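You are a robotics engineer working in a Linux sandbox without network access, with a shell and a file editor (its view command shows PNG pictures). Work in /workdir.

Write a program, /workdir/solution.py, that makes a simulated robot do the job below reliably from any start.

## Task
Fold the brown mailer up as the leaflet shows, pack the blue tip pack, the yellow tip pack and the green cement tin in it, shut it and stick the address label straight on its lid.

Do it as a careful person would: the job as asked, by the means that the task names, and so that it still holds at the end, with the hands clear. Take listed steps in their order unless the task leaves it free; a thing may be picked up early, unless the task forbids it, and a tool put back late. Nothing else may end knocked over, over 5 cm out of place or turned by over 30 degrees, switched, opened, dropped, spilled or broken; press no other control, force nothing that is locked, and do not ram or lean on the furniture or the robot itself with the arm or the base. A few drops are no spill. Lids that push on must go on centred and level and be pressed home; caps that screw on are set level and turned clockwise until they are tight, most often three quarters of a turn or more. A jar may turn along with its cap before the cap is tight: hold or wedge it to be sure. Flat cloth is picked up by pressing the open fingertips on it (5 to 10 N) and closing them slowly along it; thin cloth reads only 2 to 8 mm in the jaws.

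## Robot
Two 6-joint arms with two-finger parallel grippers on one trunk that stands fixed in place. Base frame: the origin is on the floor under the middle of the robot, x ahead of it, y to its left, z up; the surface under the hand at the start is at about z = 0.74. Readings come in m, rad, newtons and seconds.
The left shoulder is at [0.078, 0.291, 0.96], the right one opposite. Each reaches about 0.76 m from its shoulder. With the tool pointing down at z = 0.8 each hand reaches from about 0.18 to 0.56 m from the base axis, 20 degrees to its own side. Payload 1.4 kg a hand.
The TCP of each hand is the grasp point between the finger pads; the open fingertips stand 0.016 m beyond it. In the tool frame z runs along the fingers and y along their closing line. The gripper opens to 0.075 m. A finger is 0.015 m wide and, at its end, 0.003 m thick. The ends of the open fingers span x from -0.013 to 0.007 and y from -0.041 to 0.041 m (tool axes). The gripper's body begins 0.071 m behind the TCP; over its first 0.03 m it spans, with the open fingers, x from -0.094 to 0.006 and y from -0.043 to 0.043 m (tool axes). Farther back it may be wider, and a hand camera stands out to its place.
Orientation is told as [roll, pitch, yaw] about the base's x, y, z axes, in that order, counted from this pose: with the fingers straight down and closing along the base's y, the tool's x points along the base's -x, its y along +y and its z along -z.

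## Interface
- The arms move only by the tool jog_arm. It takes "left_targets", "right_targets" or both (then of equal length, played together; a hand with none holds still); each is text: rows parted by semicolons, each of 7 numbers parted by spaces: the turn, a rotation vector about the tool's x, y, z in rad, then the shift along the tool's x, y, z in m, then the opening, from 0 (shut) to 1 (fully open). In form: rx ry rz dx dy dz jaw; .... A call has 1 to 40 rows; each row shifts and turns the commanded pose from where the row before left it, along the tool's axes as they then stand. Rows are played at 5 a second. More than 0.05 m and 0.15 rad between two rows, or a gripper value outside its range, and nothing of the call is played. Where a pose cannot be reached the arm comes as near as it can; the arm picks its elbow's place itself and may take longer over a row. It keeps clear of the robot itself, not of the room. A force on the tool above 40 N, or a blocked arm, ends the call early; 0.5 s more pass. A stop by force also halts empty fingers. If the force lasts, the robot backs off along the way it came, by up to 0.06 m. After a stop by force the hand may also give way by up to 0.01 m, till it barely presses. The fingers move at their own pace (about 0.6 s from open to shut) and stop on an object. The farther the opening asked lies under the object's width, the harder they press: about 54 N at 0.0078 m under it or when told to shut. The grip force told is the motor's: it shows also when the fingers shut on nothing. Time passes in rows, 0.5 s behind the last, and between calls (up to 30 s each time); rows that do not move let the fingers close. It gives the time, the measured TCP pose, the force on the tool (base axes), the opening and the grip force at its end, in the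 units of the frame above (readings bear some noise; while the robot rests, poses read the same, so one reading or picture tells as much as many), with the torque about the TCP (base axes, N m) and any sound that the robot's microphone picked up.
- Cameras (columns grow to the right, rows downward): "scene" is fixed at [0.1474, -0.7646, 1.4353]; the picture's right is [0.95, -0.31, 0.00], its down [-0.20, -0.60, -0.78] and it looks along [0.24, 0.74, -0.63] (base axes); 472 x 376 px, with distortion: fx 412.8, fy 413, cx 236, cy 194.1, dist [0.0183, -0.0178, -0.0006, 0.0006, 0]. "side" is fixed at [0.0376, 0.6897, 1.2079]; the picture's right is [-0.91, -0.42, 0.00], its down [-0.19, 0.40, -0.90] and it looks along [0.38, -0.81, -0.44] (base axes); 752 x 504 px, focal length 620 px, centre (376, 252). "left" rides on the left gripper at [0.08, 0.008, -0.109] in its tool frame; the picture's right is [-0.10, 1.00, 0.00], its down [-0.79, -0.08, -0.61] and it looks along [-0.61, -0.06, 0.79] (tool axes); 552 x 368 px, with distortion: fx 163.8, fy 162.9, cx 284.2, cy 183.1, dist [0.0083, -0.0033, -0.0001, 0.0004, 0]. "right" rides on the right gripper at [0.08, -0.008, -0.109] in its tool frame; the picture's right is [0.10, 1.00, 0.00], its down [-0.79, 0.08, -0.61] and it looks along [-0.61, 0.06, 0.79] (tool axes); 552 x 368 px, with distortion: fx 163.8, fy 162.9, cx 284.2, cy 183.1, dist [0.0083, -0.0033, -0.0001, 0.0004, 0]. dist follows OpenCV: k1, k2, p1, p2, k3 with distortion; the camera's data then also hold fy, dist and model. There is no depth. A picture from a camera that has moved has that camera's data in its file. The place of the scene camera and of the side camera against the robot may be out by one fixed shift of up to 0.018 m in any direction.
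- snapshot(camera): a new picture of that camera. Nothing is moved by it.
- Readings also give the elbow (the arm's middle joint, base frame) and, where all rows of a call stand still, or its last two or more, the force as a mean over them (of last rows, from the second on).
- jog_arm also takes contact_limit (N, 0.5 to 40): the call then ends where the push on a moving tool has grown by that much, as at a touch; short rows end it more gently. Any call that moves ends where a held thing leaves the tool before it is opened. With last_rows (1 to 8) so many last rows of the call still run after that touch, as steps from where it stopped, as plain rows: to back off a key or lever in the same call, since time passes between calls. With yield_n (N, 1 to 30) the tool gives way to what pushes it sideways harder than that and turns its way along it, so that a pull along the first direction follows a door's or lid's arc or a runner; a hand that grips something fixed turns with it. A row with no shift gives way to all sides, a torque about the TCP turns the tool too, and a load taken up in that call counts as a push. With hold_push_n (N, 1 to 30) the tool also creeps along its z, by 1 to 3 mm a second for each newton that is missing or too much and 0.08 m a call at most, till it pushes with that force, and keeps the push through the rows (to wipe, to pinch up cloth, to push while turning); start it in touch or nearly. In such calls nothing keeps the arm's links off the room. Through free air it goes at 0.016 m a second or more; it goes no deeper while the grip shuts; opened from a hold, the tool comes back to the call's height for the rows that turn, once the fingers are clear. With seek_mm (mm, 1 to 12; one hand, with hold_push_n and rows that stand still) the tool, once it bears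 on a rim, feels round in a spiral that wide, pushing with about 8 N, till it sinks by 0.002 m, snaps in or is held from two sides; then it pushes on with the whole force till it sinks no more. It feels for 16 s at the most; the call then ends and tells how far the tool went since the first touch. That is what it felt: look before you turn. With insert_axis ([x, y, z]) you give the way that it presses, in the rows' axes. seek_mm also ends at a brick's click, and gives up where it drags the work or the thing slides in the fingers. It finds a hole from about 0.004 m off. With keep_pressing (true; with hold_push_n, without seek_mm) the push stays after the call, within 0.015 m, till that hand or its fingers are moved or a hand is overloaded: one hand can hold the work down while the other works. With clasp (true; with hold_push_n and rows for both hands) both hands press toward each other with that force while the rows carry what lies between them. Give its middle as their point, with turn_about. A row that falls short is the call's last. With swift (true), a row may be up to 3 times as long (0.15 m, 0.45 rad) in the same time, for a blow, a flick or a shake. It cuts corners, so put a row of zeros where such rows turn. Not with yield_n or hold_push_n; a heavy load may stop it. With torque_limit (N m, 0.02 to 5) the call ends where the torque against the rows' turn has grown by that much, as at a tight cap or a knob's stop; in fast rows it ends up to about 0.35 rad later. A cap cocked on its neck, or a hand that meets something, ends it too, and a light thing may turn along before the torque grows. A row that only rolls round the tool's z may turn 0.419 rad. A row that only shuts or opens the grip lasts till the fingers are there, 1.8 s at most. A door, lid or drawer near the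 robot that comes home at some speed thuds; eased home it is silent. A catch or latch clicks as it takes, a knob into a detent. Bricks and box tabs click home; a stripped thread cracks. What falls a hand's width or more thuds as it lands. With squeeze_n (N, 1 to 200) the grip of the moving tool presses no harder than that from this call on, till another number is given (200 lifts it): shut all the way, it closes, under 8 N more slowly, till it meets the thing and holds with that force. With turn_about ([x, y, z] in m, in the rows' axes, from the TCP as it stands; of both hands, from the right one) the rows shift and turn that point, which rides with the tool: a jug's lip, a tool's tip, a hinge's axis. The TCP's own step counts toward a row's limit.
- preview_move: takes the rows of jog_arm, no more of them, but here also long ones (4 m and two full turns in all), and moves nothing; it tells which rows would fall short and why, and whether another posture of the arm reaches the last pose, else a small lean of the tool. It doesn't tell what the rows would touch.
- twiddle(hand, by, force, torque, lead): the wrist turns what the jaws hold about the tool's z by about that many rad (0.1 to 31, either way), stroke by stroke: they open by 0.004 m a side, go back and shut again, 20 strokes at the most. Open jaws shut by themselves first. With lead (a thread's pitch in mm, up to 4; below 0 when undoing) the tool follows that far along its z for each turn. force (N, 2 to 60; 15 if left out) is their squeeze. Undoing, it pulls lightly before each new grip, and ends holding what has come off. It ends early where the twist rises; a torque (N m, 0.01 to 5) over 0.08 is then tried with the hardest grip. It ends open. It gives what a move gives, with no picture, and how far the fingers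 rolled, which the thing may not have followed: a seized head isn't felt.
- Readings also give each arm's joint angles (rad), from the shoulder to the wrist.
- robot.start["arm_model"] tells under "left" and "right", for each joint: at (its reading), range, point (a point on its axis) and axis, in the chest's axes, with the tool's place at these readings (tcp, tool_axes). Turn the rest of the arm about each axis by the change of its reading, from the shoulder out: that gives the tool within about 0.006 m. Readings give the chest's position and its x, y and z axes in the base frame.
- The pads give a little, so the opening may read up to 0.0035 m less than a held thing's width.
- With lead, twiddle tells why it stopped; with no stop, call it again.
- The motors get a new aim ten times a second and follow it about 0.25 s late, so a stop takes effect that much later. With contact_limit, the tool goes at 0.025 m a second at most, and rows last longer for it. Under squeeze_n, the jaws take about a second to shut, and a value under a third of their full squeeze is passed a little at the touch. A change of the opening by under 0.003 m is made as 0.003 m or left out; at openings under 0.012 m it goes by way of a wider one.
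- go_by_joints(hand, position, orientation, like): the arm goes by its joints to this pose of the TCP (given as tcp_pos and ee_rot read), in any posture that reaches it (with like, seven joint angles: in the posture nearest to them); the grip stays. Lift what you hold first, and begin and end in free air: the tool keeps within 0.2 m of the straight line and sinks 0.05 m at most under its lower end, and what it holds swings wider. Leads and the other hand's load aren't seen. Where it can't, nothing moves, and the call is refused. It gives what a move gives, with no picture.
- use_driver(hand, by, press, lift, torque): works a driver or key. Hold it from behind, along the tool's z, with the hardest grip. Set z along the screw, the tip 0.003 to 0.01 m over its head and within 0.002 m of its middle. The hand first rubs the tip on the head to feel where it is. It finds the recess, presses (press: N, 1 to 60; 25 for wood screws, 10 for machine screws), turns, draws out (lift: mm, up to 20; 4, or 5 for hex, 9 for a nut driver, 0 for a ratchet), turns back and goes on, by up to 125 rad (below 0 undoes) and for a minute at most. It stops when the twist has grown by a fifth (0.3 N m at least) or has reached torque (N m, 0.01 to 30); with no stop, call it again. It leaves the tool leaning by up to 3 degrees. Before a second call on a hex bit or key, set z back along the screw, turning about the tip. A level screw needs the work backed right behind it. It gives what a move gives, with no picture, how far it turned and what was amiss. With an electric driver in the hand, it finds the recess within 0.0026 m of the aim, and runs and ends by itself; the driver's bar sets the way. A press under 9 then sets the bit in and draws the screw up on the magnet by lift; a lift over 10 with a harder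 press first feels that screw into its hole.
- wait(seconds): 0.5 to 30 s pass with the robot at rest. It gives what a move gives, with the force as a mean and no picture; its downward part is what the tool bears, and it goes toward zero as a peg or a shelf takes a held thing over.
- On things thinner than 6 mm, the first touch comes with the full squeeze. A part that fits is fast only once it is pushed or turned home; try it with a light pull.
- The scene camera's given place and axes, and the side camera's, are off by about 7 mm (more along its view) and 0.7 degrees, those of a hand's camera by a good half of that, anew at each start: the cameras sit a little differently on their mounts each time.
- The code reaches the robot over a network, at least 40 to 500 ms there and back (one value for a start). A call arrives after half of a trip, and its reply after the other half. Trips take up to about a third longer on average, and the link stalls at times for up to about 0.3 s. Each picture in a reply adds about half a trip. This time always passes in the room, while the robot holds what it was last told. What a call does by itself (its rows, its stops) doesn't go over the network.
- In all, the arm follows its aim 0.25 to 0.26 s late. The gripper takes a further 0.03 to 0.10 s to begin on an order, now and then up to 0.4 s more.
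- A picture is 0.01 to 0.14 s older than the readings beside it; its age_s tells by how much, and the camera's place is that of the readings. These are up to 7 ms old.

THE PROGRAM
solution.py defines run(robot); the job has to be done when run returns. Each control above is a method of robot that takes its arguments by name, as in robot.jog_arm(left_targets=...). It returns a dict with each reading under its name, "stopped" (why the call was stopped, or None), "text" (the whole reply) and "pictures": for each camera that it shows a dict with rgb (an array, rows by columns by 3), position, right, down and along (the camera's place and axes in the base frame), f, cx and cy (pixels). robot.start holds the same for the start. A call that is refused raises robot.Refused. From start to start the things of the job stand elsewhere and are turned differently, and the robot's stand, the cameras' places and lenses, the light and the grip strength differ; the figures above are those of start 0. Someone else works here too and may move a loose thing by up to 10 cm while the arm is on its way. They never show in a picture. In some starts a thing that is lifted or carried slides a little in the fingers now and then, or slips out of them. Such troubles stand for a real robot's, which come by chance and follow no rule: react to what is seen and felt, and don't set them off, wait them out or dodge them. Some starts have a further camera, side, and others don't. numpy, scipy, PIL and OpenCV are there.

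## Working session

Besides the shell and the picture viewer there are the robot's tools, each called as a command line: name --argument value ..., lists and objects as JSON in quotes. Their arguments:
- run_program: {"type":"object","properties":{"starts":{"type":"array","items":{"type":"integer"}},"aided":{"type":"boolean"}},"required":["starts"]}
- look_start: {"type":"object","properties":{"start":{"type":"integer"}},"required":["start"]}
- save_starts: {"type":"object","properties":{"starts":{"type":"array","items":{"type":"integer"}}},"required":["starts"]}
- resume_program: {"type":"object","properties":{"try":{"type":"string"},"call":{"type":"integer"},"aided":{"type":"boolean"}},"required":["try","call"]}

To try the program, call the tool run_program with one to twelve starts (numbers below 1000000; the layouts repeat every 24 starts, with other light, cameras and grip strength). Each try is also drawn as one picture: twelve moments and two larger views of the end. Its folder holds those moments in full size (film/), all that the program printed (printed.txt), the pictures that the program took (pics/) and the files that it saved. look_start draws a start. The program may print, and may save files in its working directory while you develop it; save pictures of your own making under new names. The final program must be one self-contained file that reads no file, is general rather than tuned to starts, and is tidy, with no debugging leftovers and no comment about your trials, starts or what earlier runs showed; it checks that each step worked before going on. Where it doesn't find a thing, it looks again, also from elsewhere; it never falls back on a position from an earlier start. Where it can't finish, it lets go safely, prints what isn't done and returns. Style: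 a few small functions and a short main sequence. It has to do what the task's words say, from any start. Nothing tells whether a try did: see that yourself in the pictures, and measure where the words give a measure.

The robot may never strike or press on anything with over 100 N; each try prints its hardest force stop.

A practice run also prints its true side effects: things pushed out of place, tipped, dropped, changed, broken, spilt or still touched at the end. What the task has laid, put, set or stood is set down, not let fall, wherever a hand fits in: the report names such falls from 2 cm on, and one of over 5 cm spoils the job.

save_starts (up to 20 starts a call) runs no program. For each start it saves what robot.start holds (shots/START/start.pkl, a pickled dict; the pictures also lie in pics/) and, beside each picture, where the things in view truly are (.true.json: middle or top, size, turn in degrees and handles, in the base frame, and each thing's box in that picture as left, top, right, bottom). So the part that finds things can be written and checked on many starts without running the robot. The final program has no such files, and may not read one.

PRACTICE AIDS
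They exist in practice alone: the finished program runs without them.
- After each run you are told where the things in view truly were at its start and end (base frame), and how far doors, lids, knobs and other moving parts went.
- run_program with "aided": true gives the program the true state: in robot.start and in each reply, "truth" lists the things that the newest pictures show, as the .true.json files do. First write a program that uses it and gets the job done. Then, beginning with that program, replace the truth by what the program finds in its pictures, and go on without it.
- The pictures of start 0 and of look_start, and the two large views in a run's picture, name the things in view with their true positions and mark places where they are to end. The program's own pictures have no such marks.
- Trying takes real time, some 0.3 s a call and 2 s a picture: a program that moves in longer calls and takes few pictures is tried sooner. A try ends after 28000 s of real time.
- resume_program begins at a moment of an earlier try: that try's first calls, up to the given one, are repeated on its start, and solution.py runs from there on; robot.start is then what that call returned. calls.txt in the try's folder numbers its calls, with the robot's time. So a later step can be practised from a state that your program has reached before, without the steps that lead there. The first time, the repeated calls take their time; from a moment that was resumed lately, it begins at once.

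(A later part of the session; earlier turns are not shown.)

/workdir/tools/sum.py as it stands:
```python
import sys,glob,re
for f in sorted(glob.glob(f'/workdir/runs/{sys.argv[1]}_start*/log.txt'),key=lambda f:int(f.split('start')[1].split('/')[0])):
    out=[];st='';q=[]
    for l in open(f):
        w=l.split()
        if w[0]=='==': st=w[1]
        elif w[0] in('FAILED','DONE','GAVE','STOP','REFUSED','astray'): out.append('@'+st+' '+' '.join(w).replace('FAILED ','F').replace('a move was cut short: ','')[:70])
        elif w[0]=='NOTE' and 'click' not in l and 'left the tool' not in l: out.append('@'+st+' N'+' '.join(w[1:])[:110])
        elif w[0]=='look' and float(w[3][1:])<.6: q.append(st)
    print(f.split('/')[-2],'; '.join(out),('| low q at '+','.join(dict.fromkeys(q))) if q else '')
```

```bash
cd /workdir && cat final.sh && ls src && wc -l src/* && python3 tools/sum.py 157 | head -80
```

```text
#!/bin/bash
# final-form solution.py: sources without the trace lines
cd /workdir; cat src/[a-z]_*.py | grep -v '^ *self\.trace(' > solution.py; python3 -m py_compile solution.py && grep -c '' solution.py; grep -n 'trace' solution.py; python3 -m pyflakes solution.py 2>/dev/null
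a_math.py
b_arm.py
c_box.py
d_see.py
e_move.py
e_watch.py
f_hand.py
g_place.py
h_fold.py
i_pack.py
j_shut.py
k_label.py
z_main.py
    51 src/a_math.py
   138 src/b_arm.py
   102 src/c_box.py
   254 src/d_see.py
   302 src/e_move.py
   200 src/e_watch.py
   218 src/f_hand.py
   220 src/g_place.py
   372 src/h_fold.py
   126 src/i_pack.py
   136 src/j_shut.py
   154 src/k_label.py
    42 src/z_main.py
  2315 total
157_start146 @4 astray 156 l [-51 -6 49] d[3 2 -3] F[-1 0 1] w30.0 | [410 -20 742] -84; @8 astray 254 l [-60 194 48] d[0 4 0] F[1 0 -1] w29.8; @8 N258 stopped in row 9 (left hand): the arm was blocked (hand on something outside); the commanded pose is now t; @8 F260 stopped in row 9 (left hand): the arm was blocked (hand on someth; @12 astray 393 l [-92 93 82] d[0 2 3] F[0 0 -2] w30.0 | [407 -13 742] -88 ; @20 astray 681 l [21 22 134] d[0 3 1] F[1 0 -1] w74.4 | [417 -1 741] -90 t; @20 astray 699 l [-1 34 133] d[0 -1 1] F[0 0 0] w39.6 | [418 -3 741] -89 t; @22 astray 724 l [-2 7 215] d[-1 0 1] F[0 0 0] w75.0 | [416 -3 741] -89 ti; @22 DONE 1370.4 
157_start150 @12 astray 316 r [100 65 101] d[2 5 4] F[-1 0 -2] w30.0 | [399 -6 741] -90; @15 F445 stopped in row 2 (left hand): the held thing left the tool; the c; @20 astray 639 r [23 -26 170] d[3 -1 -2] F[1 -2 0] w0.4 |; @20 astray 659 l [-6 50 127] d[5 5 -2] F[0 0 0] w40.0 | [398 -7 741] -88 t; @22 DONE 1137.2 
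157_start151 @9 astray 238 r [109 88 75] d[1 1 -5] F[0 0 0] w30.0; @15 astray 434 l [-193 224 61] d[0 2 4] F[0 2 -2] w75.0 | [399 -9 741] -90; @15 astray 451 l [0 -6 21] d[0 -1 1] F[0 0 0] w75.0 | [398 -7 741] -91 til; @22 DONE 1106.8 
157_start152 @12 astray 350 l [-92 83 82] d[1 -3 3] F[0 0 0] w30.0 | [399 -16 741] -91 ; @14 F464 stopped in row 1 (left hand): the held thing left the tool; the c; @20 astray 700 l [1 66 132] d[10 20 2] F[-2 -3 0] w40.1 | [394 -10 741] -8; @21 astray 704 l [18 34 106] d[-2 -5 0] F[0 0 0] w40.1 | [394 -10 741] -87; @22 DONE 1497.3 
157_start153 @8 astray 208 l [-31 38 47] d[-1 3 -1] F[-1 -1 1] w30.0; @9 astray 249 r [112 86 78] d[1 1 -2] F[0 1 0] w30.0; @16 astray 483 l [-202 -21 104] d[-2 -3 -1] F[1 2 -2] w49.2 | [403 2 741] ; @20 astray 620 l [-3 60 126] d[6 13 -2] F[-1 -2 0] w39.9 | [401 -10 741] -; @22 DONE 1002.4 
157_start154 @4 F140 the right hand missed its grip; @5 astray 221 l [-138 1 42] d[-3 1 -6] F[1 -1 3] w29.5; @22 DONE 1162.0 
157_start156 @4 astray 115 l [-59 41 48] d[1 1 0] F[0 0 0] w30.1 | [419 -77 742] -78 t; @6 F157 the left hand missed its grip; @9 F287 the card is jammed; @12 astray 354 l [-94 87 82] d[0 1 3] F[-1 -1 0] w30.2 | [411 -23 742] -90; @20 astray 639 r [24 -134 147] d[4 -2 -10] F[-2 1 1] w25.3 | [430 -7 741] ; @22 astray 660 l [18 4 79] d[-2 4 3] F[1 0 -2] w75.0 | [429 -7 741] -91 ti; @22 astray 668 l [14 25 212] d[14 21 1] F[-2 -2 1] w75.0 | [429 -7 741] -9; @22 DONE 1313.1 
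157_start157 @12 astray 343 r [96 58 95] d[0 -2 -1] F[0 0 1] w30.2 | [402 -14 741] -90 ; @17 astray 501 l [-109 63 222] d[-2 2 5] F[2 1 -1] w30.0 | [400 -13 741] -; @18 astray 559 r [120 -21 207] d[1 2 1] F[0 0 -2] w14.0 | [398 -15 741] -8; @22 DONE 1223.3 
157_start158 @12 F351 the right hand has run into the card; @14 F464 stopped in row 8 (left hand): the held thing left the tool; the c; @20 astray 673 l [1 65 117] d[11 20 -13] F[-5 -4 4] w40.3 | [396 -10 741] ; @22 astray 693 l [16 1 76] d[-4 1 0] F[0 0 0] w74.7 | [395 -10 741] -87 ti; @22 DONE 1138.2 
157_start159 @4 F122 the right hand missed its grip; @9 astray 330 r [260 -4 31] d[0 -4 1] F[0 0 1] w45.1; @12 astray 410 l [-94 91 80] d[0 1 1] F[0 -1 1] w30.1 | [397 -5 742] -90 t; @20 astray 679 l [-311 104 232] d[0 3 2] F[0 0 -2] w29.8 | [432 -1 741] -4; @22 astray 744 l [22 22 216] d[15 5 -2] F[-3 0 1] w75.0 | [434 1 741] -48 ; @22 DONE 1560.3 
157_start164 @1 astray 29 r [51 134 140] d[-2 -3 0] F[1 -1 1] w75.0; @12 astray 329 l [-95 91 82] d[1 0 3] F[0 -1 1] w30.1 | [400 -6 742] -90 t; @15 F463 stopped in row 7 (left hand): the held thing left the tool; the c; @15 astray 465 l [-312 -88 235] d[-3 4 5] F[0 1 -4] w54.7 | [402 -8 741] -; @20 astray 630 l [20 14 131] d[1 -2 1] F[-1 0 1] w75.0 | [397 -6 741] -89 ; @22 DONE 1094.2 
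157_start166 @22 DONE 1118.7 
```

```bash
cd /workdir && cat src/z_main.py src/i_pack.py
```

```text
# ---------------------------------------------------------------- the job

def fold_up(bot):
    bot.persist(bot.calibrate)
    bot.persist(bot.survey)
    bot.persist(bot.lay_out)
    bot.persist(bot.stand_front, 'front', 'right front ear', tries=9)
    for hand in 'right', 'left':
        bot.persist(partial(bot.turn_front_ear, hand), hand + ' front ear')
    for hand in 'left', 'right':
        bot.persist(partial(bot.stand_back_ear, hand), hand + ' back ear')
    for hand in 'right', 'left':
        bot.persist(partial(bot.start_side, hand), hand + ' outer', hand + ' inner')
    bot.persist(partial(bot.lay_out, 8))
    bot.persist(bot.close_first_side, 'back', 'front', *flap('left outer'))
    bot.persist(bot.close_last_side, *flap('right outer'))


def shut(bot):
    bot.persist(bot.bend_right_wing, 'right wing')
    bot.persist(bot.shut_lid, 'lid', 'tuck', 'left wing')


def label(bot):
    bot.persist(bot.present_lid)
    bot.persist(bot.stick_label)
    bot.persist(bot.press_label)
    bot.persist(bot.inspect, tries=3)


def run(robot):
    bot = Labeller(robot)
    job = [('fold the mailer', fold_up), ('pack it', Packer.pack_all), ('shut it', shut), ('label it', label)]
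    try:
        while job:
            job[0][1](bot)
            job.pop(0)
    except (Failed, robot.Refused) as trouble:
        print(f'Not done, as {trouble}:', ', '.join(name for name, _ in job))
    bot.put_back()


# ---------------------------------------------------------------- packing

def filling(name):
    """Spheres that fill an item, about its middle."""
    size = np.array(SIZES[name])
    return np.array([(*np.array([i, j, 0]) * (size / 2 - .009), .011) for i, j in product(np.linspace(-1, 1, 4), (-1, 0, 1))])


class Packer(Folder):
    def grips(self, name):
        """Ways to take an item off the table that fit the hand into the mailer too: the grip and its tilt."""
        centre, yaw = self.place_of(name)
        for heading, tilt in product(range(0, 360, 20) if name == TIN else (yaw - 90, yaw + 90), (22, 26, 30, 34, 38)):
            offset = np.interp(tilt, [20, 40], [-.022, .012]) * (name != TIN)
            yield Aim(centre * [1, 1, 0] + turn(Z, heading) @ V * offset + .007 * Z, leaning(tilt, heading), OPEN), tilt

    def best_grip(self, name):
        """The index of the best of the grips, or None if there is no room for any."""
        options = [(abs(tilt - 30) / 100, [aim, aim.by(Z * .06)]) for aim, tilt in self.grips(name)]
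        with suppress(Failed):
            best = self.rank('left', options, [{}], [name])[0]
            return best.index if best.grade > .3 else None

    def handy(self, name, goal):
        """Whether the hand could grip an item that lies fore and aft at a place."""
        item = self.things[name]
        self.things[name] = item.moved(*goal[:2], 0)
        choice, self.things[name] = self.best_grip(name), item
        return choice is not None

    def room_to_slide(self, name, goal, place):
        """How far the hand would stay clear of the mailer, if that stood at a place while an item is slid."""
        here, self.state[POSE] = self.state[POSE].copy(), place
        best, self.state[POSE] = self.best_handle(name, goal, True), here
        return min(best.margins[3], .015) if best else -np.inf

    def fetch(self, name):
        """Slides an item to where the hand can grip it, beside the mailer. If the lid is in the way, the mailer makes way meanwhile."""
        here, feeder = self.state[POSE].copy(), self.blocks()['feeder']
        beside = laid_at([here], np.linspace([-.13, -.08, 0], [-.13, .08, 0], 9))
        goals = self.refuges(name, beside, np.array([.39, here[1] + .22, TABLE]), True)[:40]
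        goals = list(islice(filter(partial(self.handy, name), goals), 6))
        if not goals:
            raise Failed(f'there is no room to fetch the {name}')
        places = [here] + [here - V * d for d in (.03, .06, .09) if feeder.gaps(laid_at([here - V * d], self.shape()[0])).min() > .015]
        goal, place = max(product(goals, places), key=lambda way: self.room_to_slide(name, *way) - .05 * separation(here, way[1]))
        if place is not here:
            self.tow(place)
            self.park('right')
        self.shift(name, goal, True)
        self.look('left', 'scene')
        self.settle()
        self.park('right')

    def pick_up(self, name):
        """Takes an item off the table; if it is out of reach, it is slid closer first."""
        self.locate(name)
        for _ in range(3):
            if self.best_grip(name) is None:
                self.fetch(name)
        choice = self.best_grip(name)
        if choice is None:
            raise Failed(f'there is no room to grip the {name}')
        self.approach('left', list(self.grips(name))[choice][0].by(Z * .05), look=False)
        yaw = self.things[name].yaw
        self.sight('left', name)
        self.things[name] = self.things[name]._replace(yaw=yaw + (self.things[name].yaw - yaw + 90) % 180 - 90)
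        (grip, self.tilt), width = list(self.grips(name))[choice], SIZES[name][1]
        self.move(left=[grip.by(Z * .04), grip.by(Z * .01), grip] + [grip.but(jaw=width - .012)] * 4, step=.012, squeeze=12)
        self.grasped('left', width - .005, width + .003)
        (centre, yaw), load = self.place_of(name), filling(name)
        load[:, :3] = (load[:, :3] @ turn(Z, yaw).T + centre - grip.tcp) @ grip.R
        self.arms['left'].load, self.loads['left'] = load, Load(self.goal['left'], width - .005, width + .003)
        del self.things[name]
        self.move(left=self.aim('left').by(Z * .04))

    def pack(self, name, u, floor):
        """Takes an item off the table and sets it down in the mailer."""
        if self.carries('left') and separation(self.state[POSE], self.home) > .03:
            self.put_back()
        if not self.carries('left'):
            self.settle()
            self.park('right')
            if name not in self.things and self.inside(name):
                return
            self.pick_up(name)
        width = SIZES[name][1]
        down = Aim([u, np.interp(self.tilt, [20, 40], [-.019, .015]), floor + .007], leaning(self.tilt), width - .012)
        above = down.but(p=[*down.p[:2], .105])
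        self.approach('left', above.but(p=[-.2, down.p[1] - .03, .105]))
        self.move(left=[above.by(-V * .012), above.but(p=[*down.p[:2], .088])], step=.03)
        if self.look('left') > .012:
            raise Failed('the mailer has moved')
        self.grasped('left', width - .005, width + .003)
        self.move(left=[down.by(Z * .006), down.but(force=-2 * Z)], step=.008)
        self.trace('down', 'left')
        if self.felt('left').p[2] > down.p[2] + .02:
            self.move(left=above)
            raise Failed(f'the {name} has caught on the mailer')
        self.unload('left')
        free = down.but(jaw=width + .007)
        self.move(left=[down, free, free, above.but(jaw=free.jaw)], step=.015)
        if not self.inside(name):
            raise Failed(f'the {name} is not in the mailer')

    def inside(self, name):
        """Looks into the mailer from above, and tells whether an item's colour shows against the card's."""
        self.watch('left', np.array([0, -.005, .02]), Z)
        self.look('left')
        view, (R, t) = self.view('left'), self.pose
        mouth = np.linspace(-.085, .085, 120)[:, None, None] * U + np.linspace(-.052, .052, 74)[:, None] * V + Z * .02
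        red, green, blue = (sample(np.log(view.rgb[..., k] + 8), view.project(mouth @ R.T + t)) for k in range(3))
        green, blue = (tint - np.nanpercentile(tint, 30) for tint in (green - red, blue - red))
        area = {BLUE: (blue > .8) & (blue - green > .4), YELLOW: green - blue > .25, TIN: (green > .4) & (blue - green < .15)}[name].mean()
        self.trace('inside', name, area)
        return area > .025

    def pack_all(self):
        """Two items go side by side on the floor, the third on top of them."""
        along, waiting = self.pose[0][:, 0], list(ITEMS)
        self.home = self.state[POSE] - along * self.state[POSE][1] / along[1]
        for u, floor in (.034, CARD), (-.034, CARD), (0, .021):
            waiting.sort(key=lambda name: (self.best_grip(name) is None, self.things[name].centre[0]))
            self.persist(partial(self.pack, waiting.pop(0), u, floor), tries=5)
```

```bash
cd /workdir && for s in 150 152 158 164; do echo "#### $s"; grep -n -B6 -A6 'held thing left' runs/157_start$s/log.txt | cut -c1-220 | head -30; grep -n 'inside' runs/157_start$s/log.txt | cut -c1-160; done; ls runs/157_start150
```

```text
#### 150
146-  press 366 l [-90 -37 69] d[3 -3 -8] F[-3 0 -26] w16.6 | [399 -7 741] -90 tilt0 BA88 FR90 lbe90 lfe90 li85 lo90 lt95 rbe88 rfe88
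147-== 13 close_last_side call 369 t 633.7
148-  look 372 rs q0.88 n295 [400 -7] -89.4 err[0 -1] 0.3 rfe89(84)
149-  pair 0 0 0.60 [41 78 4 97] 0.94 [39 75 -8 97] [46]
150-  look 374 r q0.89 n116 [402 -6] -89.6 err[2 1] 0.0 
151-  steady 375 l [-94 -37 71] d[-1 -1 -6] F[-1 -1 -9] w8.9 | [398 -7 742] -90 tilt0 ri23 ro33
152:  NOTE 389 stopped in row 2 (right hand): the held thing left the tool; the commanded pose is now the measured one
153-  anchor 390 right [0 0 0] 0.9
154-  anchor 391 left [0 0 0] 1.8
155-  follow 250 r [76 11 37] d[1 1 4] F[1 1 -3] w21.8 | [397 -5 741] -90 tilt0 rbe90 rfe90 ri133 ro90 rt28
156-  pinch 394 r [92 11 37] d[6 1 3] F[-1 1 -3] w8.1 | [398 -4 742] -90 tilt0 rbe90 rfe90 ri123 ro90 rt56
157-  press 397 r [93 -38 68] d[1 -4 -9] F[0 0 -28] w8.9 | [398 -3 741] -89 tilt0 rbe90 rfe90 ri116 ro90 rt64
158-  NOTE 399 heard: click, click
--
173-  pair 33 33 0.65 [40 125 17 103] 0.65 [40 125 17 103] [99]
174-  found ytp 0.57 [644 232] 103 err [-1 -2] -0.4
175-  found ytp 0.30 [387 243] -0 err [1 0] -0.6
176-  look 437 ls q0.86 n133 [400 -5] -89.2 err[1 -1] -0.6 
177-  found ytp 0.52 [387 243] 0 err [1 0] 0.1
178-  pinch 441 l [-248 -16 6] d[1 -2 -1] F[0 0 1] w49.2 | [397 -5 741] -89 tilt0 
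179:  NOTE 443 stopped in row 2 (left hand): the held thing left the tool; the commanded pose is now the measured one
180-  anchor 444 left [0 0 0] 1.4
181-  anchor 445 right [0 0 0] 2.3
182:  FAILED 445 a move was cut short: stopped in row 2 (left hand): the held thing left the tool; the commanded pose is now the measured one
183-  look 451 lrsS q0.88 n710 [399 -5] -89.2 err[0 0] -0.6 
184-  look 455 lrsS q0.88 n710 [399 -4] -89.3 err[1 0] -0.6 
185-  pair 26 0 0.55 [126 97 12 236] 0.47 [237 124 179 209] [115]
186-  look 457 l q0.92 n93 [398 -5] -89.1 err[-1 -1] -0.5 
187-  inside yellow tip pack 0.0009009009009009009
188-  found ytp 0.24 [385 243] 2 err [0 0] -0.3
170:  inside blue tip pack 0.07691441441441442
187:  inside yellow tip pack 0.0009009009009009009
197:  inside yellow tip pack 0.07466216216216216
218:  inside green cement tin 0.14031531531531533
#### 152
174-  pair 60 60 0.33 [28 86 37 9] 0.33 [28 86 37 9] [99]
175-  found btp 0.55 [528 220] 29 err [-2 1] 0.5
176-  found btp 0.63 [393 204] 28 err [-2 1] -0.2
177-  look 455 ls q0.95 n261 [399 -19] -89.9 err[1 0] -0.4 
178-  found btp 0.55 [395 205] 27 err [0 2] -1.1
179-  pinch 459 l [-223 -10 5] d[-2 -2 -2] F[0 -1 3] w49.4 | [394 -21 741] -90 tilt0 
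180:  NOTE 462 stopped in row 1 (left hand): the held thing left the tool; the commanded pose is now the measured one
181-  anchor 463 left [0 0 0] 1.2
182-  anchor 464 right [0 0 0] 2.4
183:  FAILED 464 a move was cut short: stopped in row 1 (left hand): the held thing left the tool; the commanded pose is now the measured one
184-  look 470 lrsS q0.92 n811 [398 -18] -89.7 err[0 1] -0.1 
185-  look 474 lrsS q0.92 n811 [398 -18] -89.7 err[0 1] -0.2 
186-  pair 53 0 0.74 [112 72 15 234] 0.46 [236 123 169 197] [111]
187-  look 476 l q0.93 n103 [396 -19] -89.4 err[-2 0] 0.1 
188-  inside blue tip pack 0.0
189-  found btp 0.59 [392 207] 30 err [0 1] -0.2
188:  inside blue tip pack 0.0
198:  inside blue tip pack 0.08254504504504505
213:  inside yellow tip pack 0.07916666666666666
234:  inside green cement tin 0.13851351351351351
#### 158
173-  look 446 l q0.88 n160 [395 41] -88.7 err[2 1] 0.6 
174-  pinch 447 l [-94 -9 51] d[1 1 1] F[0 1 -1] w8.9 | [395 38 742] -89 tilt0 
175-  look 452 ls q0.88 n281 [399 2] -88.6 err[0 -1] 0.7 
176-  found btp 0.58 [453 355] 115 err [-1 -1] 0.6
177-  found btp 0.56 [453 356] 116 err [-1 1] 1.0
178-  pinch 459 l [-357 60 8] d[0 -2 1] F[0 0 0] w49.2 | [400 0 741] -89 tilt0 
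179:  NOTE 462 stopped in row 8 (left hand): the held thing left the tool; the commanded pose is now the measured one
180-  anchor 463 left [0 0 0] 0.8
181-  anchor 464 right [0 0 0] 1.7
182:  FAILED 464 a move was cut short: stopped in row 8 (left hand): the held thing left the tool; the commanded pose is now the measured one
183-  look 470 lrsS q0.87 n744 [399 2] -88.7 err[1 0] 0.7 
184-  look 474 lrsS q0.87 n742 [399 2] -88.6 err[1 0] 0.7 
185-  pair 26 0 0.52 [126 97 15 184] 0.46 [237 120 182 140] [119]
186-  look 476 l q0.83 n93 [397 2] -88.4 err[-1 -1] 1.0 
187-  inside blue tip pack 0.0
188-  found btp 0.60 [422 316] 123 err [1 -2] 0.0
187:  inside blue tip pack 0.0
197:  inside blue tip pack 0.08592342342342342
208:  inside yellow tip pack 0.07950450450450451
223:  inside green cement tin 0.14605855855855857
#### 164
144-  both 354 l [-101 23 71] d[1 2 1] F[0 0 -12] w45.2 | [401 -7 741] -90 tilt0 BA87 FR88 lbe82 lfe83 li19 lo36 rbe82 rfe82
145-  pinch 356 r [96 2 27] d[-1 -1 -1] F[0 0 0] w2.2 | [401 -7 742] -90 tilt0 BA88 FR88 lbe82 lfe83 li19 lo36 rbe90 rfe90
146-  look 362 lsS q0.89 n413 [399 -6] -89.7 err[0 0] 0.6 FR88(88) lbe76(82) lo36 rfe89(90) rbe89(90) ro35(36)
147-  pair 0 0 0.61 [41 75 4 103] 0.96 [48 70 -6 144] [50]
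148-  look 365 l q0.92 n125 [399 -7] -89.5 err[-1 0] 0.8 
149-  steady 366 r [95 6 29] d[-1 1 1] F[0 0 -13] w2.2 | [401 -7 742] -90 tilt0 BA88 FR88 li19 lo36 rbe90 rfe90
150:  NOTE 380 stopped in row 2 (left hand): the held thing left the tool; the commanded pose is now the measured one
151-  anchor 381 left [0 0 0] 1.4
152-  anchor 382 right [-1 0 0] 2.8
153-  follow 250 l [-77 15 37] d[-3 4 3] F[-1 0 -2] w24.8 | [402 -8 741] -90 tilt0 BA88 FR88 lbe90 lfe90 li134 lo90 lt26 rbe90 rfe90
154-  pinch 385 l [-93 13 36] d[-7 3 3] F[1 0 -1] w8.3 | [402 -8 742] -90 tilt0 BA88 FR88 lbe90 lfe90 li124 lo90 lt56 rbe90 rfe90
155-  press 388 l [-96 -37 71] d[-3 -3 -6] F[-1 1 -29] w8.7 | [402 -9 741] -90 tilt0 BA88 FR88 lbe90 lfe90 li117 lo90 lt63 rbe90 rfe90
156-  press 390 l [-89 -37 69] d[4 -3 -8] F[-3 1 -26] w17.3 | [402 -9 741] -90 tilt0 BA88 FR88 lbe90 lfe90 li105 lo90 lt70 rbe90 rfe90
--
180-  look 450 l q0.81 n93 [400 -7] -88.5 err[-1 1] 0.7 
181-  inside yellow tip pack 0.09605855855855856
182-== 15 pack green cement tin call 451 t 746.8
183-  found gct 0.30 [573 230] 0 err [0 -4] 49.3
184-  found gct 0.39 [572 232] 0 err [-1 -1] 49.3
185-  pinch 458 l [-235 178 5] d[0 0 -2] F[0 -1 1] w54.9 | [402 -8 741] -89 tilt0 
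186:  NOTE 461 stopped in row 7 (left hand): the held thing left the tool; the commanded pose is now the measured one
187-  anchor 462 left [0 0 0] 0.9
188-  anchor 463 right [0 0 0] 1.8
189:  FAILED 463 a move was cut short: stopped in row 7 (left hand): the held thing left the tool; the commanded pose is now the measured one
190-  astray 465 l [-312 -88 235] d[-3 4 5] F[0 1 -4] w54.7 | [402 -8 741] -89 tilt0 
191-  anchor 467 left [0 1 0] 1.2
192-  look 472 lrsS q0.89 n709 [401 -8] -89.2 err[0 -1] 0.1 
193-  look 476 lrsS q0.87 n709 [401 -8] -89.3 err[0 -1] 0.0 
194-  pair 26 0 0.53 [126 98 11 211] 0.44 [240 125 176 198] [110]
195-  look 478 l q0.81 n91 [399 -9] -88.9 err[-1 -1] 0.4 
181:  inside yellow tip pack 0.09605855855855856
196:  inside green cement tin 0.0
206:  inside green cement tin 0.08817567567567568
221:  inside blue tip pack 0.08322072072072072
calls.txt
ck1.pkl
ck10.pkl
ck11.pkl
ck12.pkl
ck13.pkl
ck14.pkl
ck15.pkl
ck16.pkl
ck17.pkl
ck18.pkl
ck19.pkl
ck2.pkl
ck20.pkl
ck21.pkl
ck22.pkl
ck3.pkl
ck4.pkl
ck5.pkl
ck6.pkl
ck7.pkl
ck8.pkl
ck9.pkl
film
film.png
log.txt
peek
pics
printed.txt
solution.py
views
```

```bash
cd /workdir && for s in 146 151 153 154 156 157 159 166; do echo "#### $s: $(grep 'inside' runs/157_start$s/log.txt | cut -c1-60 | tr '\n' ';')"; done
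```

```text
#### 146:   inside yellow tip pack 0.08885135135135135;  inside blue tip pack 0.06677927927927928;  inside green cement tin 0.13355855855855855;
#### 151:   inside yellow tip pack 0.0990990990990991;  inside green cement tin 0.08074324324324324;  inside blue tip pack 0.08558558558558559;
#### 153:   inside blue tip pack 0.05855855855855856;  inside green cement tin 0.08795045045045045;  inside yellow tip pack 0.09538288288288288;
#### 154:   inside blue tip pack 0.07421171171171172;  inside yellow tip pack 0.08006756756756757;  inside green cement tin 0.1341216216216216;
#### 156:   inside blue tip pack 0.0679054054054054;  inside green cement tin 0.0722972972972973;  inside yellow tip pack 0.10146396396396397;
#### 157:   inside blue tip pack 0.08130630630630631;  inside green cement tin 0.08682432432432433;  inside yellow tip pack 0.08963963963963964;
#### 159:   inside blue tip pack 0.08063063063063063;  inside yellow tip pack 0.07984234234234235;  inside green cement tin 0.14189189189189189;
#### 166:   inside yellow tip pack 0.09177927927927929;  inside green cement tin 0.08367117117117118;  inside blue tip pack 0.08795045045045045;
```

```bash
cd /workdir && cat src/a_math.py src/c_box.py src/d_see.py
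```

```text
import re
from collections import namedtuple
from contextlib import suppress
from copy import deepcopy
from functools import partial
from itertools import islice, product, starmap

import cv2
import numpy as np
from scipy.linalg import block_diag
from scipy.spatial.transform import Rotation

U, V, Z = np.eye(3)
HANDS = ('left', 'right')
rad, deg, norm = np.radians, np.degrees, np.linalg.norm


def unit(v):
    v = np.asarray(v, float)
    return v / np.maximum(np.linalg.norm(v, axis=-1, keepdims=True), 1e-12)


def dot(a, b):
    return (a * b).sum(-1)


def apply(R, v):
    return np.einsum('...ij,...j->...i', R, v)


def exp(v):
    return Rotation.from_rotvec(v).as_matrix()


def log(R):
    return Rotation.from_matrix(R).as_rotvec()


def turn(axis, degrees):
    return exp(unit(axis) * rad(degrees))


def steps(start, end, size):
    return np.linspace(start, end, int(abs(end - start) / size) + 2)


def axes(z, x):
    """Tool axes with the fingers along z and the camera side as near to x as can be."""
    z = unit(z)
    x = unit(x - z * dot(z, np.asarray(x))[..., None])
    return np.stack([x, np.cross(z, x), z], -1)
# ---------------------------------------------------------------- the mailer

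TABLE, CARD, LID = .74, .003, .076
ITEMS = BLUE, YELLOW, TIN = 'blue tip pack', 'yellow tip pack', 'green cement tin'
LABEL = 'address label'
SIZES = {BLUE: (.085, .05, .018), YELLOW: (.085, .05, .018), TIN: (.056, .056, .017), LABEL: (.076, .114, 0)}
FEEDER = .12, .118, .075
SIDES = {'left': -1, 'right': 1}


def mirrored(half):
    return half + [(-u, v) for u, v in half[::-1]]


def blank():
    """Every panel of the flat blank: parent, a point of its crease, the way it points, and its outline."""
    ear = [(.095, .062), (.1478, .062), (.1478, .1118), (.1238, .1254), (.095, .1284)]
    wing = [(.087, .1305), (.095, .1305), (.1211, .145), (.137, .1598), (.1515, .1786), (.1515, .2104), (.087, .2333)]
    panels = {
        'base': (None, (0, .0563), -V, mirrored([(.0982, -.0563), (.0982, .0563)])),
        'front': ('base', (0, -.0563), -V, mirrored([(.095, -.1297), (.095, -.0563)])),
        'back': (None, (0, .0563), V, mirrored([(.095, .0563), (.095, .1298)])),
        'lid': ('back', (0, .1298), V, mirrored([(.087, .1298), (.087, .2388)])),
        'tuck': ('lid', (0, .2388), V, mirrored([(.083, .2388), (.0828, .2885), (.0784, .2978), (.0684, .3065)]))}
    for side, s in SIDES.items():
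        for name, parent, hinge, outline in [
                ('front ear', 'front', (.095, -.095), [(u, -v) for u, v in ear[::-1]]),
                ('back ear', 'back', (.095, .095), ear), ('wing', 'lid', (.087, .185), wing),
                ('outer', 'base', (.0982, 0), [(.0982, -.0582), (.1712, -.0582), (.1712, .0582), (.0982, .0582)]),
                ('top', side + ' outer', (.1712, 0), [(.1712, -.056), (.178, -.0541), (.178, .0541), (.1712, .056)]),
                ('inner', side + ' top', (.178, 0), [(.178, -.0541), (.25, -.051), (.25, .051), (.178, .0541)])]:
            panels[f'{side} {name}'] = (parent, (s * hinge[0], hinge[1]), s * U, [(s * u, v) for u, v in outline[::s]])
    return {name: Panel(*spec) for name, spec in panels.items()}


class Panel:
    def __init__(self, parent, hinge, way, outline):
        self.parent, self.way, self.axis = parent, way, np.cross(way, Z)
        self.hinge = np.array([*hinge, CARD / 2])
        self.outline = np.c_[outline, np.full(len(outline), CARD / 2)]
        self.normals = unit(np.cross(np.roll(self.outline, -1, 0) - self.outline, Z))
        self.length = dot(self.outline - self.hinge, way).max()

    def beside(self, points):
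        """How far points of the panel's plane lie outside its outline."""
        return (points @ self.normals.T - dot(self.outline, self.normals)).max(-1)

    def reach(self):
        """From the crease straight on to the edge of the blank."""
        return self.length + sum(p.reach() for p in PANELS.values() if PANELS.get(p.parent) is self and p.way @ self.way > .9)


PANELS = blank()


def fold(angles):
    """Turn and shift that carry each panel from the flat blank to its place, for crease angles in degrees."""
    frames = {}
    for name, panel in PANELS.items():
        R, t = frames.get(panel.parent, (np.eye(3), np.zeros(3)))
        T = turn(panel.axis, angles.get(name, 0))
        frames[name] = R @ T, t + R @ (panel.hinge - T @ panel.hinge)
    return frames


def crease(name, angles, angle=None):
    """A point and the axis of a panel's crease, the way the panel points, and its inner face's normal."""
    panel = PANELS[name]
    R, t = fold(angles if angle is None else {**angles, name: angle})[name]
    return R @ panel.hinge + t, R @ panel.axis, R @ panel.way, R @ Z


class Block(namedtuple('Block', 'centre yaw size')):
    """An upright box, or a tin if it is as wide as it is long."""

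    def gaps(self, points):
        """How far points are outside it."""
        local, half = abs((points - self.centre) @ turn(Z, self.yaw)), np.array(self.size) / 2
        if half[0] == half[1]:
            local[..., 0], local[..., 1] = norm(local[..., :2], axis=-1), 0
        return norm(np.maximum(local - half, 0), axis=-1) + np.minimum((local - half).max(-1), 0)

    def corners(self):
        ring = [turn(Z, a) @ U for a in range(0, 360, 20)] if self.size[0] == self.size[1] else [U + V, V - U, -U - V, U - V]
        return np.array([p + z * Z for p in ring for z in (-1, 1)]) * self.size / 2 @ turn(Z, self.yaw).T + self.centre

    def moved(self, x, y, yaw):
        return self._replace(centre=np.array([x, y, self.centre[2]]), yaw=yaw)


def feeder_under(label):
    return Block(label.centre + turn(Z, label.yaw) @ V * .026 - Z * FEEDER[2] / 2, label.yaw, FEEDER)


def card_gaps(centres, radii, angles):
    """Distance of spheres, given in the mailer's frame, from each panel that stands off the table."""
    gaps = {}
    for name, (R, t) in fold(angles).items():
        panel, p = PANELS[name], (centres - t) @ R
        if (panel.outline @ R[2] + t[2]).max() > 3 * CARD:
            gaps[name] = np.hypot(np.maximum(panel.beside(p), 0), p[..., 2] - CARD / 2) - radii - CARD / 2
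    return gaps
# ---------------------------------------------------------------- pictures

CREASES = list(PANELS)[1:]
FINGER_RIM = np.array([(.005, .0584, -.041), (.005, .0539, -.031), (.005, .0494, -.021), (.005, .0454, -.011), (.005, .0436, 0),
                       (.005, .0422, .008), (.005, .0409, .016), (.005, .0379, .016), (-.007, .0379, .016),
                       (-.0135, .0379, .008), (-.0205, .0379, 0), (-.0297, .0379, -.011)])


def flap(name):
    """A panel and all that hang on it."""
    return [name] + [part for child, panel in PANELS.items() if panel.parent == name for part in flap(child)]


def rim_samples():
    """Points along the edges of all panels: the panel, the point, the outward normal, and whether the edge is a cut one."""
    found = []
    for k, panel in enumerate(PANELS.values()):
        for a, b, normal in zip(panel.outline, np.roll(panel.outline, -1, 0), panel.normals):
            count = int((norm(b - a) - .004) / .005)
            for point in a + np.outer((np.arange(count) + 1) / (count + 1), b - a):
                cut = all(other.beside(point + normal * .001) > 0 for other in PANELS.values())
                notch = abs(point[0]) < .014 and point[1] < -.12
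                tab = abs(point[0]) > .249 and .017 < abs(point[1]) < .042
                if not notch:
                    found.append((k, point + tab * normal * .002, normal, cut))
    return [np.array(column) for column in zip(*found)]


RIM_PANEL, RIM_POINT, RIM_NORMAL, RIM_CUT = rim_samples()
MOVED_BY = np.array([[name in flap(hinge) for hinge in CREASES] for name in PANELS])


class Solid:
    """The mailer's panels as they stand in the room."""

    def __init__(self, pose, angles):
        frames = fold(angles).values()
        self.turns = pose[0] @ np.array([R for R, _ in frames])
        self.shifts = np.array([t for _, t in frames]) @ pose[0].T + pose[1]

    def depths(self, origin, rays, face=0):
        """How far each ray goes till it meets the middle of the card, or with face -1 or 1 its outer or inner face."""
        nearest = np.full(len(rays), np.inf)
        for panel, R, t in zip(PANELS.values(), self.turns, self.shifts):
            corners = (panel.outline + Z * face * CARD / 2) @ R.T + t - origin
            height = corners[0] @ R[:, 2]
            hit = np.flatnonzero((np.cross(corners, np.roll(corners, -1, 0)) * height @ rays.T).min(0) > 0)
            nearest[hit] = np.minimum(nearest[hit], height / (rays[hit] @ R[:, 2]))
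        return nearest

    def leverage(self, panels, points, pulls):
        """How far points of panels go along their pulls for a degree of each crease."""
        hinges = apply(self.turns, [p.hinge for p in PANELS.values()]) + self.shifts
        spins = apply(self.turns, [p.axis for p in PANELS.values()])
        return rad(dot(spins[1:], np.cross(points[:, None] - hinges[1:], pulls[:, None]))) * MOVED_BY[panels]


def tints(rgb):
    """The colours of a sample of a picture's pixels, without their brightness."""
    few = rgb[::4, ::4].reshape(-1, 3) + 1.
    return (few / few.mean(1, keepdims=True))[few.max(1) < 245]


def colour_cast(rgb):
    """The commonest tint of a picture that shows mostly the grey table."""
    counts, reds, blues = np.histogram2d(*tints(rgb).T[::2], np.arange(.5, 1.5, .01))
    i, j = np.unravel_index(cv2.GaussianBlur(counts, (0, 0), 2).argmax(), counts.shape)
    return np.array([reds[i], 3 - reds[i] - blues[j], blues[j]])


def balanced(rgb, cast):
    """The picture with its grey things made neutral."""
    found = tints(rgb)
    return (rgb / np.median([cast, *found[np.ptp(found / cast, axis=1) < .24]], 0)).astype(np.float32)


def sample(image, pixels):
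    """Bilinear values at pixels [rows, columns, 2]; nan outside the picture."""
    return cv2.remap(image, pixels.astype(np.float32), None, cv2.INTER_LINEAR, borderValue=(np.nan,) * 4)


class View:
    """A picture and its camera. error is the part of the estimate that places the camera."""

    def __init__(self, name, picture, cast, error, arm=None, q=None, effort=0):
        self.name, self.error, self.arm, self.q, self.effort = name, error, arm, q, effort
        self.given = np.array(picture['position']), exp(log(np.c_[picture['right'], picture['down'], picture['along']]))
        self.lens = np.array([[picture['f'], 0, picture['cx']], [0, picture.get('fy', picture['f']), picture['cy']], [0, 0, 1]])
        self.dist, self.f = np.array(picture.get('dist', np.zeros(5)), float), picture['f']
        self.rgb = balanced(picture['rgb'], cast)
        self.grey = self.rgb.mean(2)
        self.red = self.rgb[..., 0] - self.rgb[..., 2]
        self.brown = cv2.GaussianBlur(self.red / (3 * self.grey + 1), (0, 0), .7)
        self.wobble = np.repeat([.0006, .0025], 3) * (1 + 3 * np.any(effort) if arm else .3)
        self.jitter = np.zeros(6)
        self.locate()

    def locate(self):
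        """Places the camera by the present estimate."""
        position, R = self.given
        if self.arm:
            (read, T0), (tcp, T) = self.arm.chain(self.q)[:2], self.arm.true(self.q, self.effort)[:2]
            position, R = tcp + T @ ((position - read) @ T0 + self.error[12:15]), T @ exp(self.error[15:]) @ T0.T @ R
        else:
            position, R = position + self.error[:3], exp(self.error[3:]) @ R
        self.position, self.R = position + self.jitter[:3], exp(self.jitter[3:]) @ R

    def sensitivity(self):
        """The camera's shift and turn for a change in each of its errors."""
        columns, position, R = [], self.position, self.R
        for change in np.eye(len(self.error)) * 1e-5:
            self.error += change
            self.locate()
            self.error -= change
            columns.append(np.r_[self.position - position, log(self.R @ R.T)] / 1e-5)
        self.locate()
        return np.array(columns).T

    def project(self, points):
        """Pixels of points; those behind the camera land far outside the picture."""
        seen = (points - self.position) @ self.R
        x, y = (seen[..., k] / np.maximum(seen[..., 2], 1e-4) for k in (0, 1))
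        (k1, k2, p1, p2, k3), r = self.dist, np.minimum(x * x + y * y, 5 if self.arm else 1)
        gain = 1 + r * (k1 + r * (k2 + r * k3))
        bent = np.stack([x * gain + 2 * p1 * x * y + p2 * (r + 2 * x * x), y * gain + p1 * (r + 2 * y * y) + 2 * p2 * x * y], -1)
        return np.where(seen[..., 2:] > .02, bent * self.lens.diagonal()[:2] + self.lens[:2, 2], -1e4)

    def mask(self, centres, radii):
        """Marks what the robot's spheres and its stand hide, and sorts a grid of rays into card and not card."""
        step = round(self.grey.shape[1] / 140)
        pixels = np.stack(np.meshgrid(*(np.arange(0, n, step) for n in self.grey.shape[::-1])), -1)
        rays = unit(np.c_[cv2.undistortPoints(pixels.reshape(-1, 1, 2).astype(float), self.lens, self.dist)[:, 0],
                          np.ones(pixels.size // 2)])
        seen = (centres - self.position) @ self.R
        far = norm(seen, axis=1)
        cone = np.sqrt(np.maximum(1 - ((radii + .003) / far) ** 2, 0)) + (far < radii + .02)
        ahead, _, sink = self.R @ rays.T * [[1], [1], [-1]]
        stand = (sink > 0) & ((.162 - self.position[0]) * sink > (self.position[2] - .84) * ahead) & bool(self.arm)
        hidden = ((rays @ unit(seen).T > cone).any(1) | stand).reshape(pixels.shape[:2]).astype(np.float32)
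        hidden = cv2.warpAffine(hidden, np.eye(2, 3) * step, self.grey.shape[::-1]) > .3
        self.open = np.where(hidden | ((self.grey < 42) & (self.brown < .09)), np.nan, 1).astype(np.float32)
        votes = np.nan_to_num(np.clip((self.brown - .075) / .02, -1, 1) * self.open)[::step, ::step].ravel()
        self.rays, self.votes = rays[votes != 0], votes[votes != 0]

    def overlap(self, solid):
        """How much more card than background the picture shows where the mailer should be."""
        return self.votes[solid.depths(self.position, self.rays @ self.R.T) < np.inf].sum()

    def rim(self, solid):
        """The mailer's edges that stand against the background: panels, points, and the outward way across the ray."""
        R = solid.turns[RIM_PANEL]
        points, normals, faces = apply(R, RIM_POINT) + solid.shifts[RIM_PANEL], apply(R, RIM_NORMAL), R[..., 2]
        rays = points - self.position
        out = unit(np.cross(np.cross(faces, normals), rays))
        out *= np.sign(dot(out, normals))[:, None]
        outmost = faces * (np.sign(dot(out, faces)) * CARD / 2)[:, None]
        points = points + outmost * np.where(RIM_CUT & (dot(normals, rays) < 0), -.45, 1)[:, None]
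        reach = 4 * norm(rays, axis=1)[:, None] / self.f
        keep = np.isfinite(sample(self.open, self.project(points + out * [-reach, reach]))).all(0) & (abs(dot(out, normals)) > .12)
        for gap, face in (.0005, -1), (.0005, 1), (.003, 0), (reach, 0):
            keep &= solid.depths(self.position, rays + outmost + out * gap, face) == np.inf
        return RIM_PANEL[keep], points[keep], out[keep]

    def across(self, points, out):
        """Pixels of edge points, the edge's outward normals in the picture, and pixels per metre along them."""
        pixels = self.project(points)
        moved = np.stack([self.project(points + 1e-5 * way) - pixels for way in np.eye(3)], 1) / 1e-5
        along = np.einsum('ni,nij->nj', np.cross(out, points - self.position), moved)
        normals = unit(along[:, ::-1] * [1, -1])
        pulls = apply(moved, normals)
        sign = np.sign(dot(pulls, out))[:, None]
        return pixels, normals * sign, pulls * sign

    def card_edges(self, pixels, normals, reach):
        """For each normal, the nearest offset within reach at which brown turns to grey; nan where there is none."""
        offsets = np.arange(-int(reach.max()) - 4, int(reach.max()) + 4.6, .5)
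        brown, red, free = np.moveaxis(sample(np.dstack([self.brown, self.red, self.open]),
                                              pixels[:, None] + normals[:, None] * offsets[:, None]), -1, 0)
        i = np.arange(8, len(offsets) - 9)
        inside, outside = (brown[:, i - 8] + brown[:, i - 6]) / 2, (brown[:, i + 8] + brown[:, i + 6]) / 2
        middle = (red[:, i - 6] + red[:, i + 6]) / 2
        before, after = red[:, i] - middle, red[:, i + 1] - middle
        found = offsets[i] + .5 * before / np.maximum(before - after, 1e-6) + .225
        good = (before > 0) & (after <= 0) & (inside > .1) & (inside < .3) & (outside < inside - .07) & (outside < .09)
        good &= (free[:, i + 8] * free[:, i - 6] == 1) & (abs(found) < reach[:, None])
        return np.where(good.any(1), found[np.arange(len(found)), np.where(good, abs(found), 99).argmin(1)], np.nan)

    def strength(self, name):
        """How much each pixel looks like the rim of a thing."""
        r, g, b = np.moveaxis(self.rgb / (3 * self.grey[..., None] + 30), -1, 0)
        if name == LABEL:
            return np.log(self.rgb[..., 2] + 10) * self.open
        hue = {'blue': b - (r + g) / 2 - .03, 'yellow': np.minimum(2 * g - r - b, r - b) - .025, 'green': g - np.maximum(r, b) - .02}
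        return np.clip(hue[name.split()[0]] / .12, 0, 1) * self.open

    def contrast(self, image, corners, width):
        """How much stronger an image is just inside the outline of a convex body than just outside it."""
        pixels = self.project(corners)
        if pixels.min() < -2000:
            return 0
        hull = cv2.convexHull(pixels.astype(np.float32))[:, 0]
        sides = np.roll(hull, -1, 0) - hull
        along = hull + sides * np.linspace(.05, .95, 12)[:, None, None]
        normals = unit(sides[:, ::-1] * [1, -1]) * max(width * self.f / norm(corners[0] - self.position), .8)
        return np.nansum((sample(image, along - normals) - sample(image, along + normals)) * norm(sides, axis=1))

    def finger_shift(self):
        """How far the open fingers show from where the camera's mount puts them, in tool axes."""
        tcp, T = self.arm.true(self.q)[:2]
        ends = np.concatenate([np.stack([FINGER_RIM[:-1], FINGER_RIM[1:]], 1), np.stack([FINGER_RIM[1:], FINGER_RIM[:-1]], 1) * [1, -1, 1]])
        ends = np.repeat(ends, 3, 0) @ T.T + tcp
        points = ends[:, 0] + (ends[:, 1] - ends[:, 0]) * np.resize([.2, .5, .8], len(ends))[:, None]
        out, shift = np.cross(points - self.position, ends[:, 1] - ends[:, 0]), np.zeros(3)
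        for reach in 12, 8, 4, 2, 2:
            pixels, normals, pulls = self.across(points + shift, out)
            offsets = np.arange(-reach - 3, reach + 3.1, .25)
            grey = sample(self.grey, pixels[:, None] + normals[:, None] * offsets[:, None])
            i = np.arange(8, len(offsets) - 8)
            rise = np.where(grey[:, i - 8] < 85, grey[:, i + 2] - grey[:, i - 2], 0) * np.exp(-(offsets[i] / reach / 2) ** 2)
            best = i[rise.argmax(1)]
            ramp = np.take_along_axis(grey, best[:, None] + np.arange(-6, 7), 1)
            contrast = ramp[:, -1] - ramp[:, 0]
            gaps = offsets[best] + (6.5 - np.clip((ramp - ramp[:, :1]) / np.maximum(contrast, 1)[:, None], 0, 1).sum(1)) / 4
            clear = contrast > 25
            shift += robust_fit(pulls[clear], gaps[clear], np.ones(clear.sum()), reach / 4, np.eye(3) * 1e4, np.zeros(3))[0]
        return shift @ T


def robust_fit(J, gaps, weights, scale, information, pull):
    """The step that closes most gaps, against a prior that asks for pull; also its information and the gaps left."""
    step = np.zeros(len(pull))
    for _ in range(5):
        weighed = J.T * (weights / (1 + ((gaps - J @ step) / scale) ** 2))
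        step = np.linalg.solve(weighed @ J + information, weighed @ gaps + information @ pull)
    return step, weighed @ J + information, gaps - J @ step


def climb(score, start, strides, rounds):
    """A pattern search for a higher score, with strides that halve from round to round."""
    best, top = np.array(start, float), score(np.array(start, float))
    for moves in (np.vstack([np.diag(strides), -np.diag(strides)]) / 2 ** k for k in range(rounds)):
        for _ in range(8):
            scores = [score(best + move) for move in moves]
            if max(scores) <= top:
                break
            best, top = best + moves[np.argmax(scores)], max(scores)
    return best, top


def matched(name, views, parts, guess, scales, width):
    """The parameters near a guess with which the corners of a thing's parts(parameters) suit the pictures best, and how well."""
    images = [view.strength(name) for view in views]
    return climb(lambda p: sum(view.contrast(image, part, width) for part in parts(p) for view, image in zip(views, images)),
                 guess, np.array(scales) * width, 4)
```

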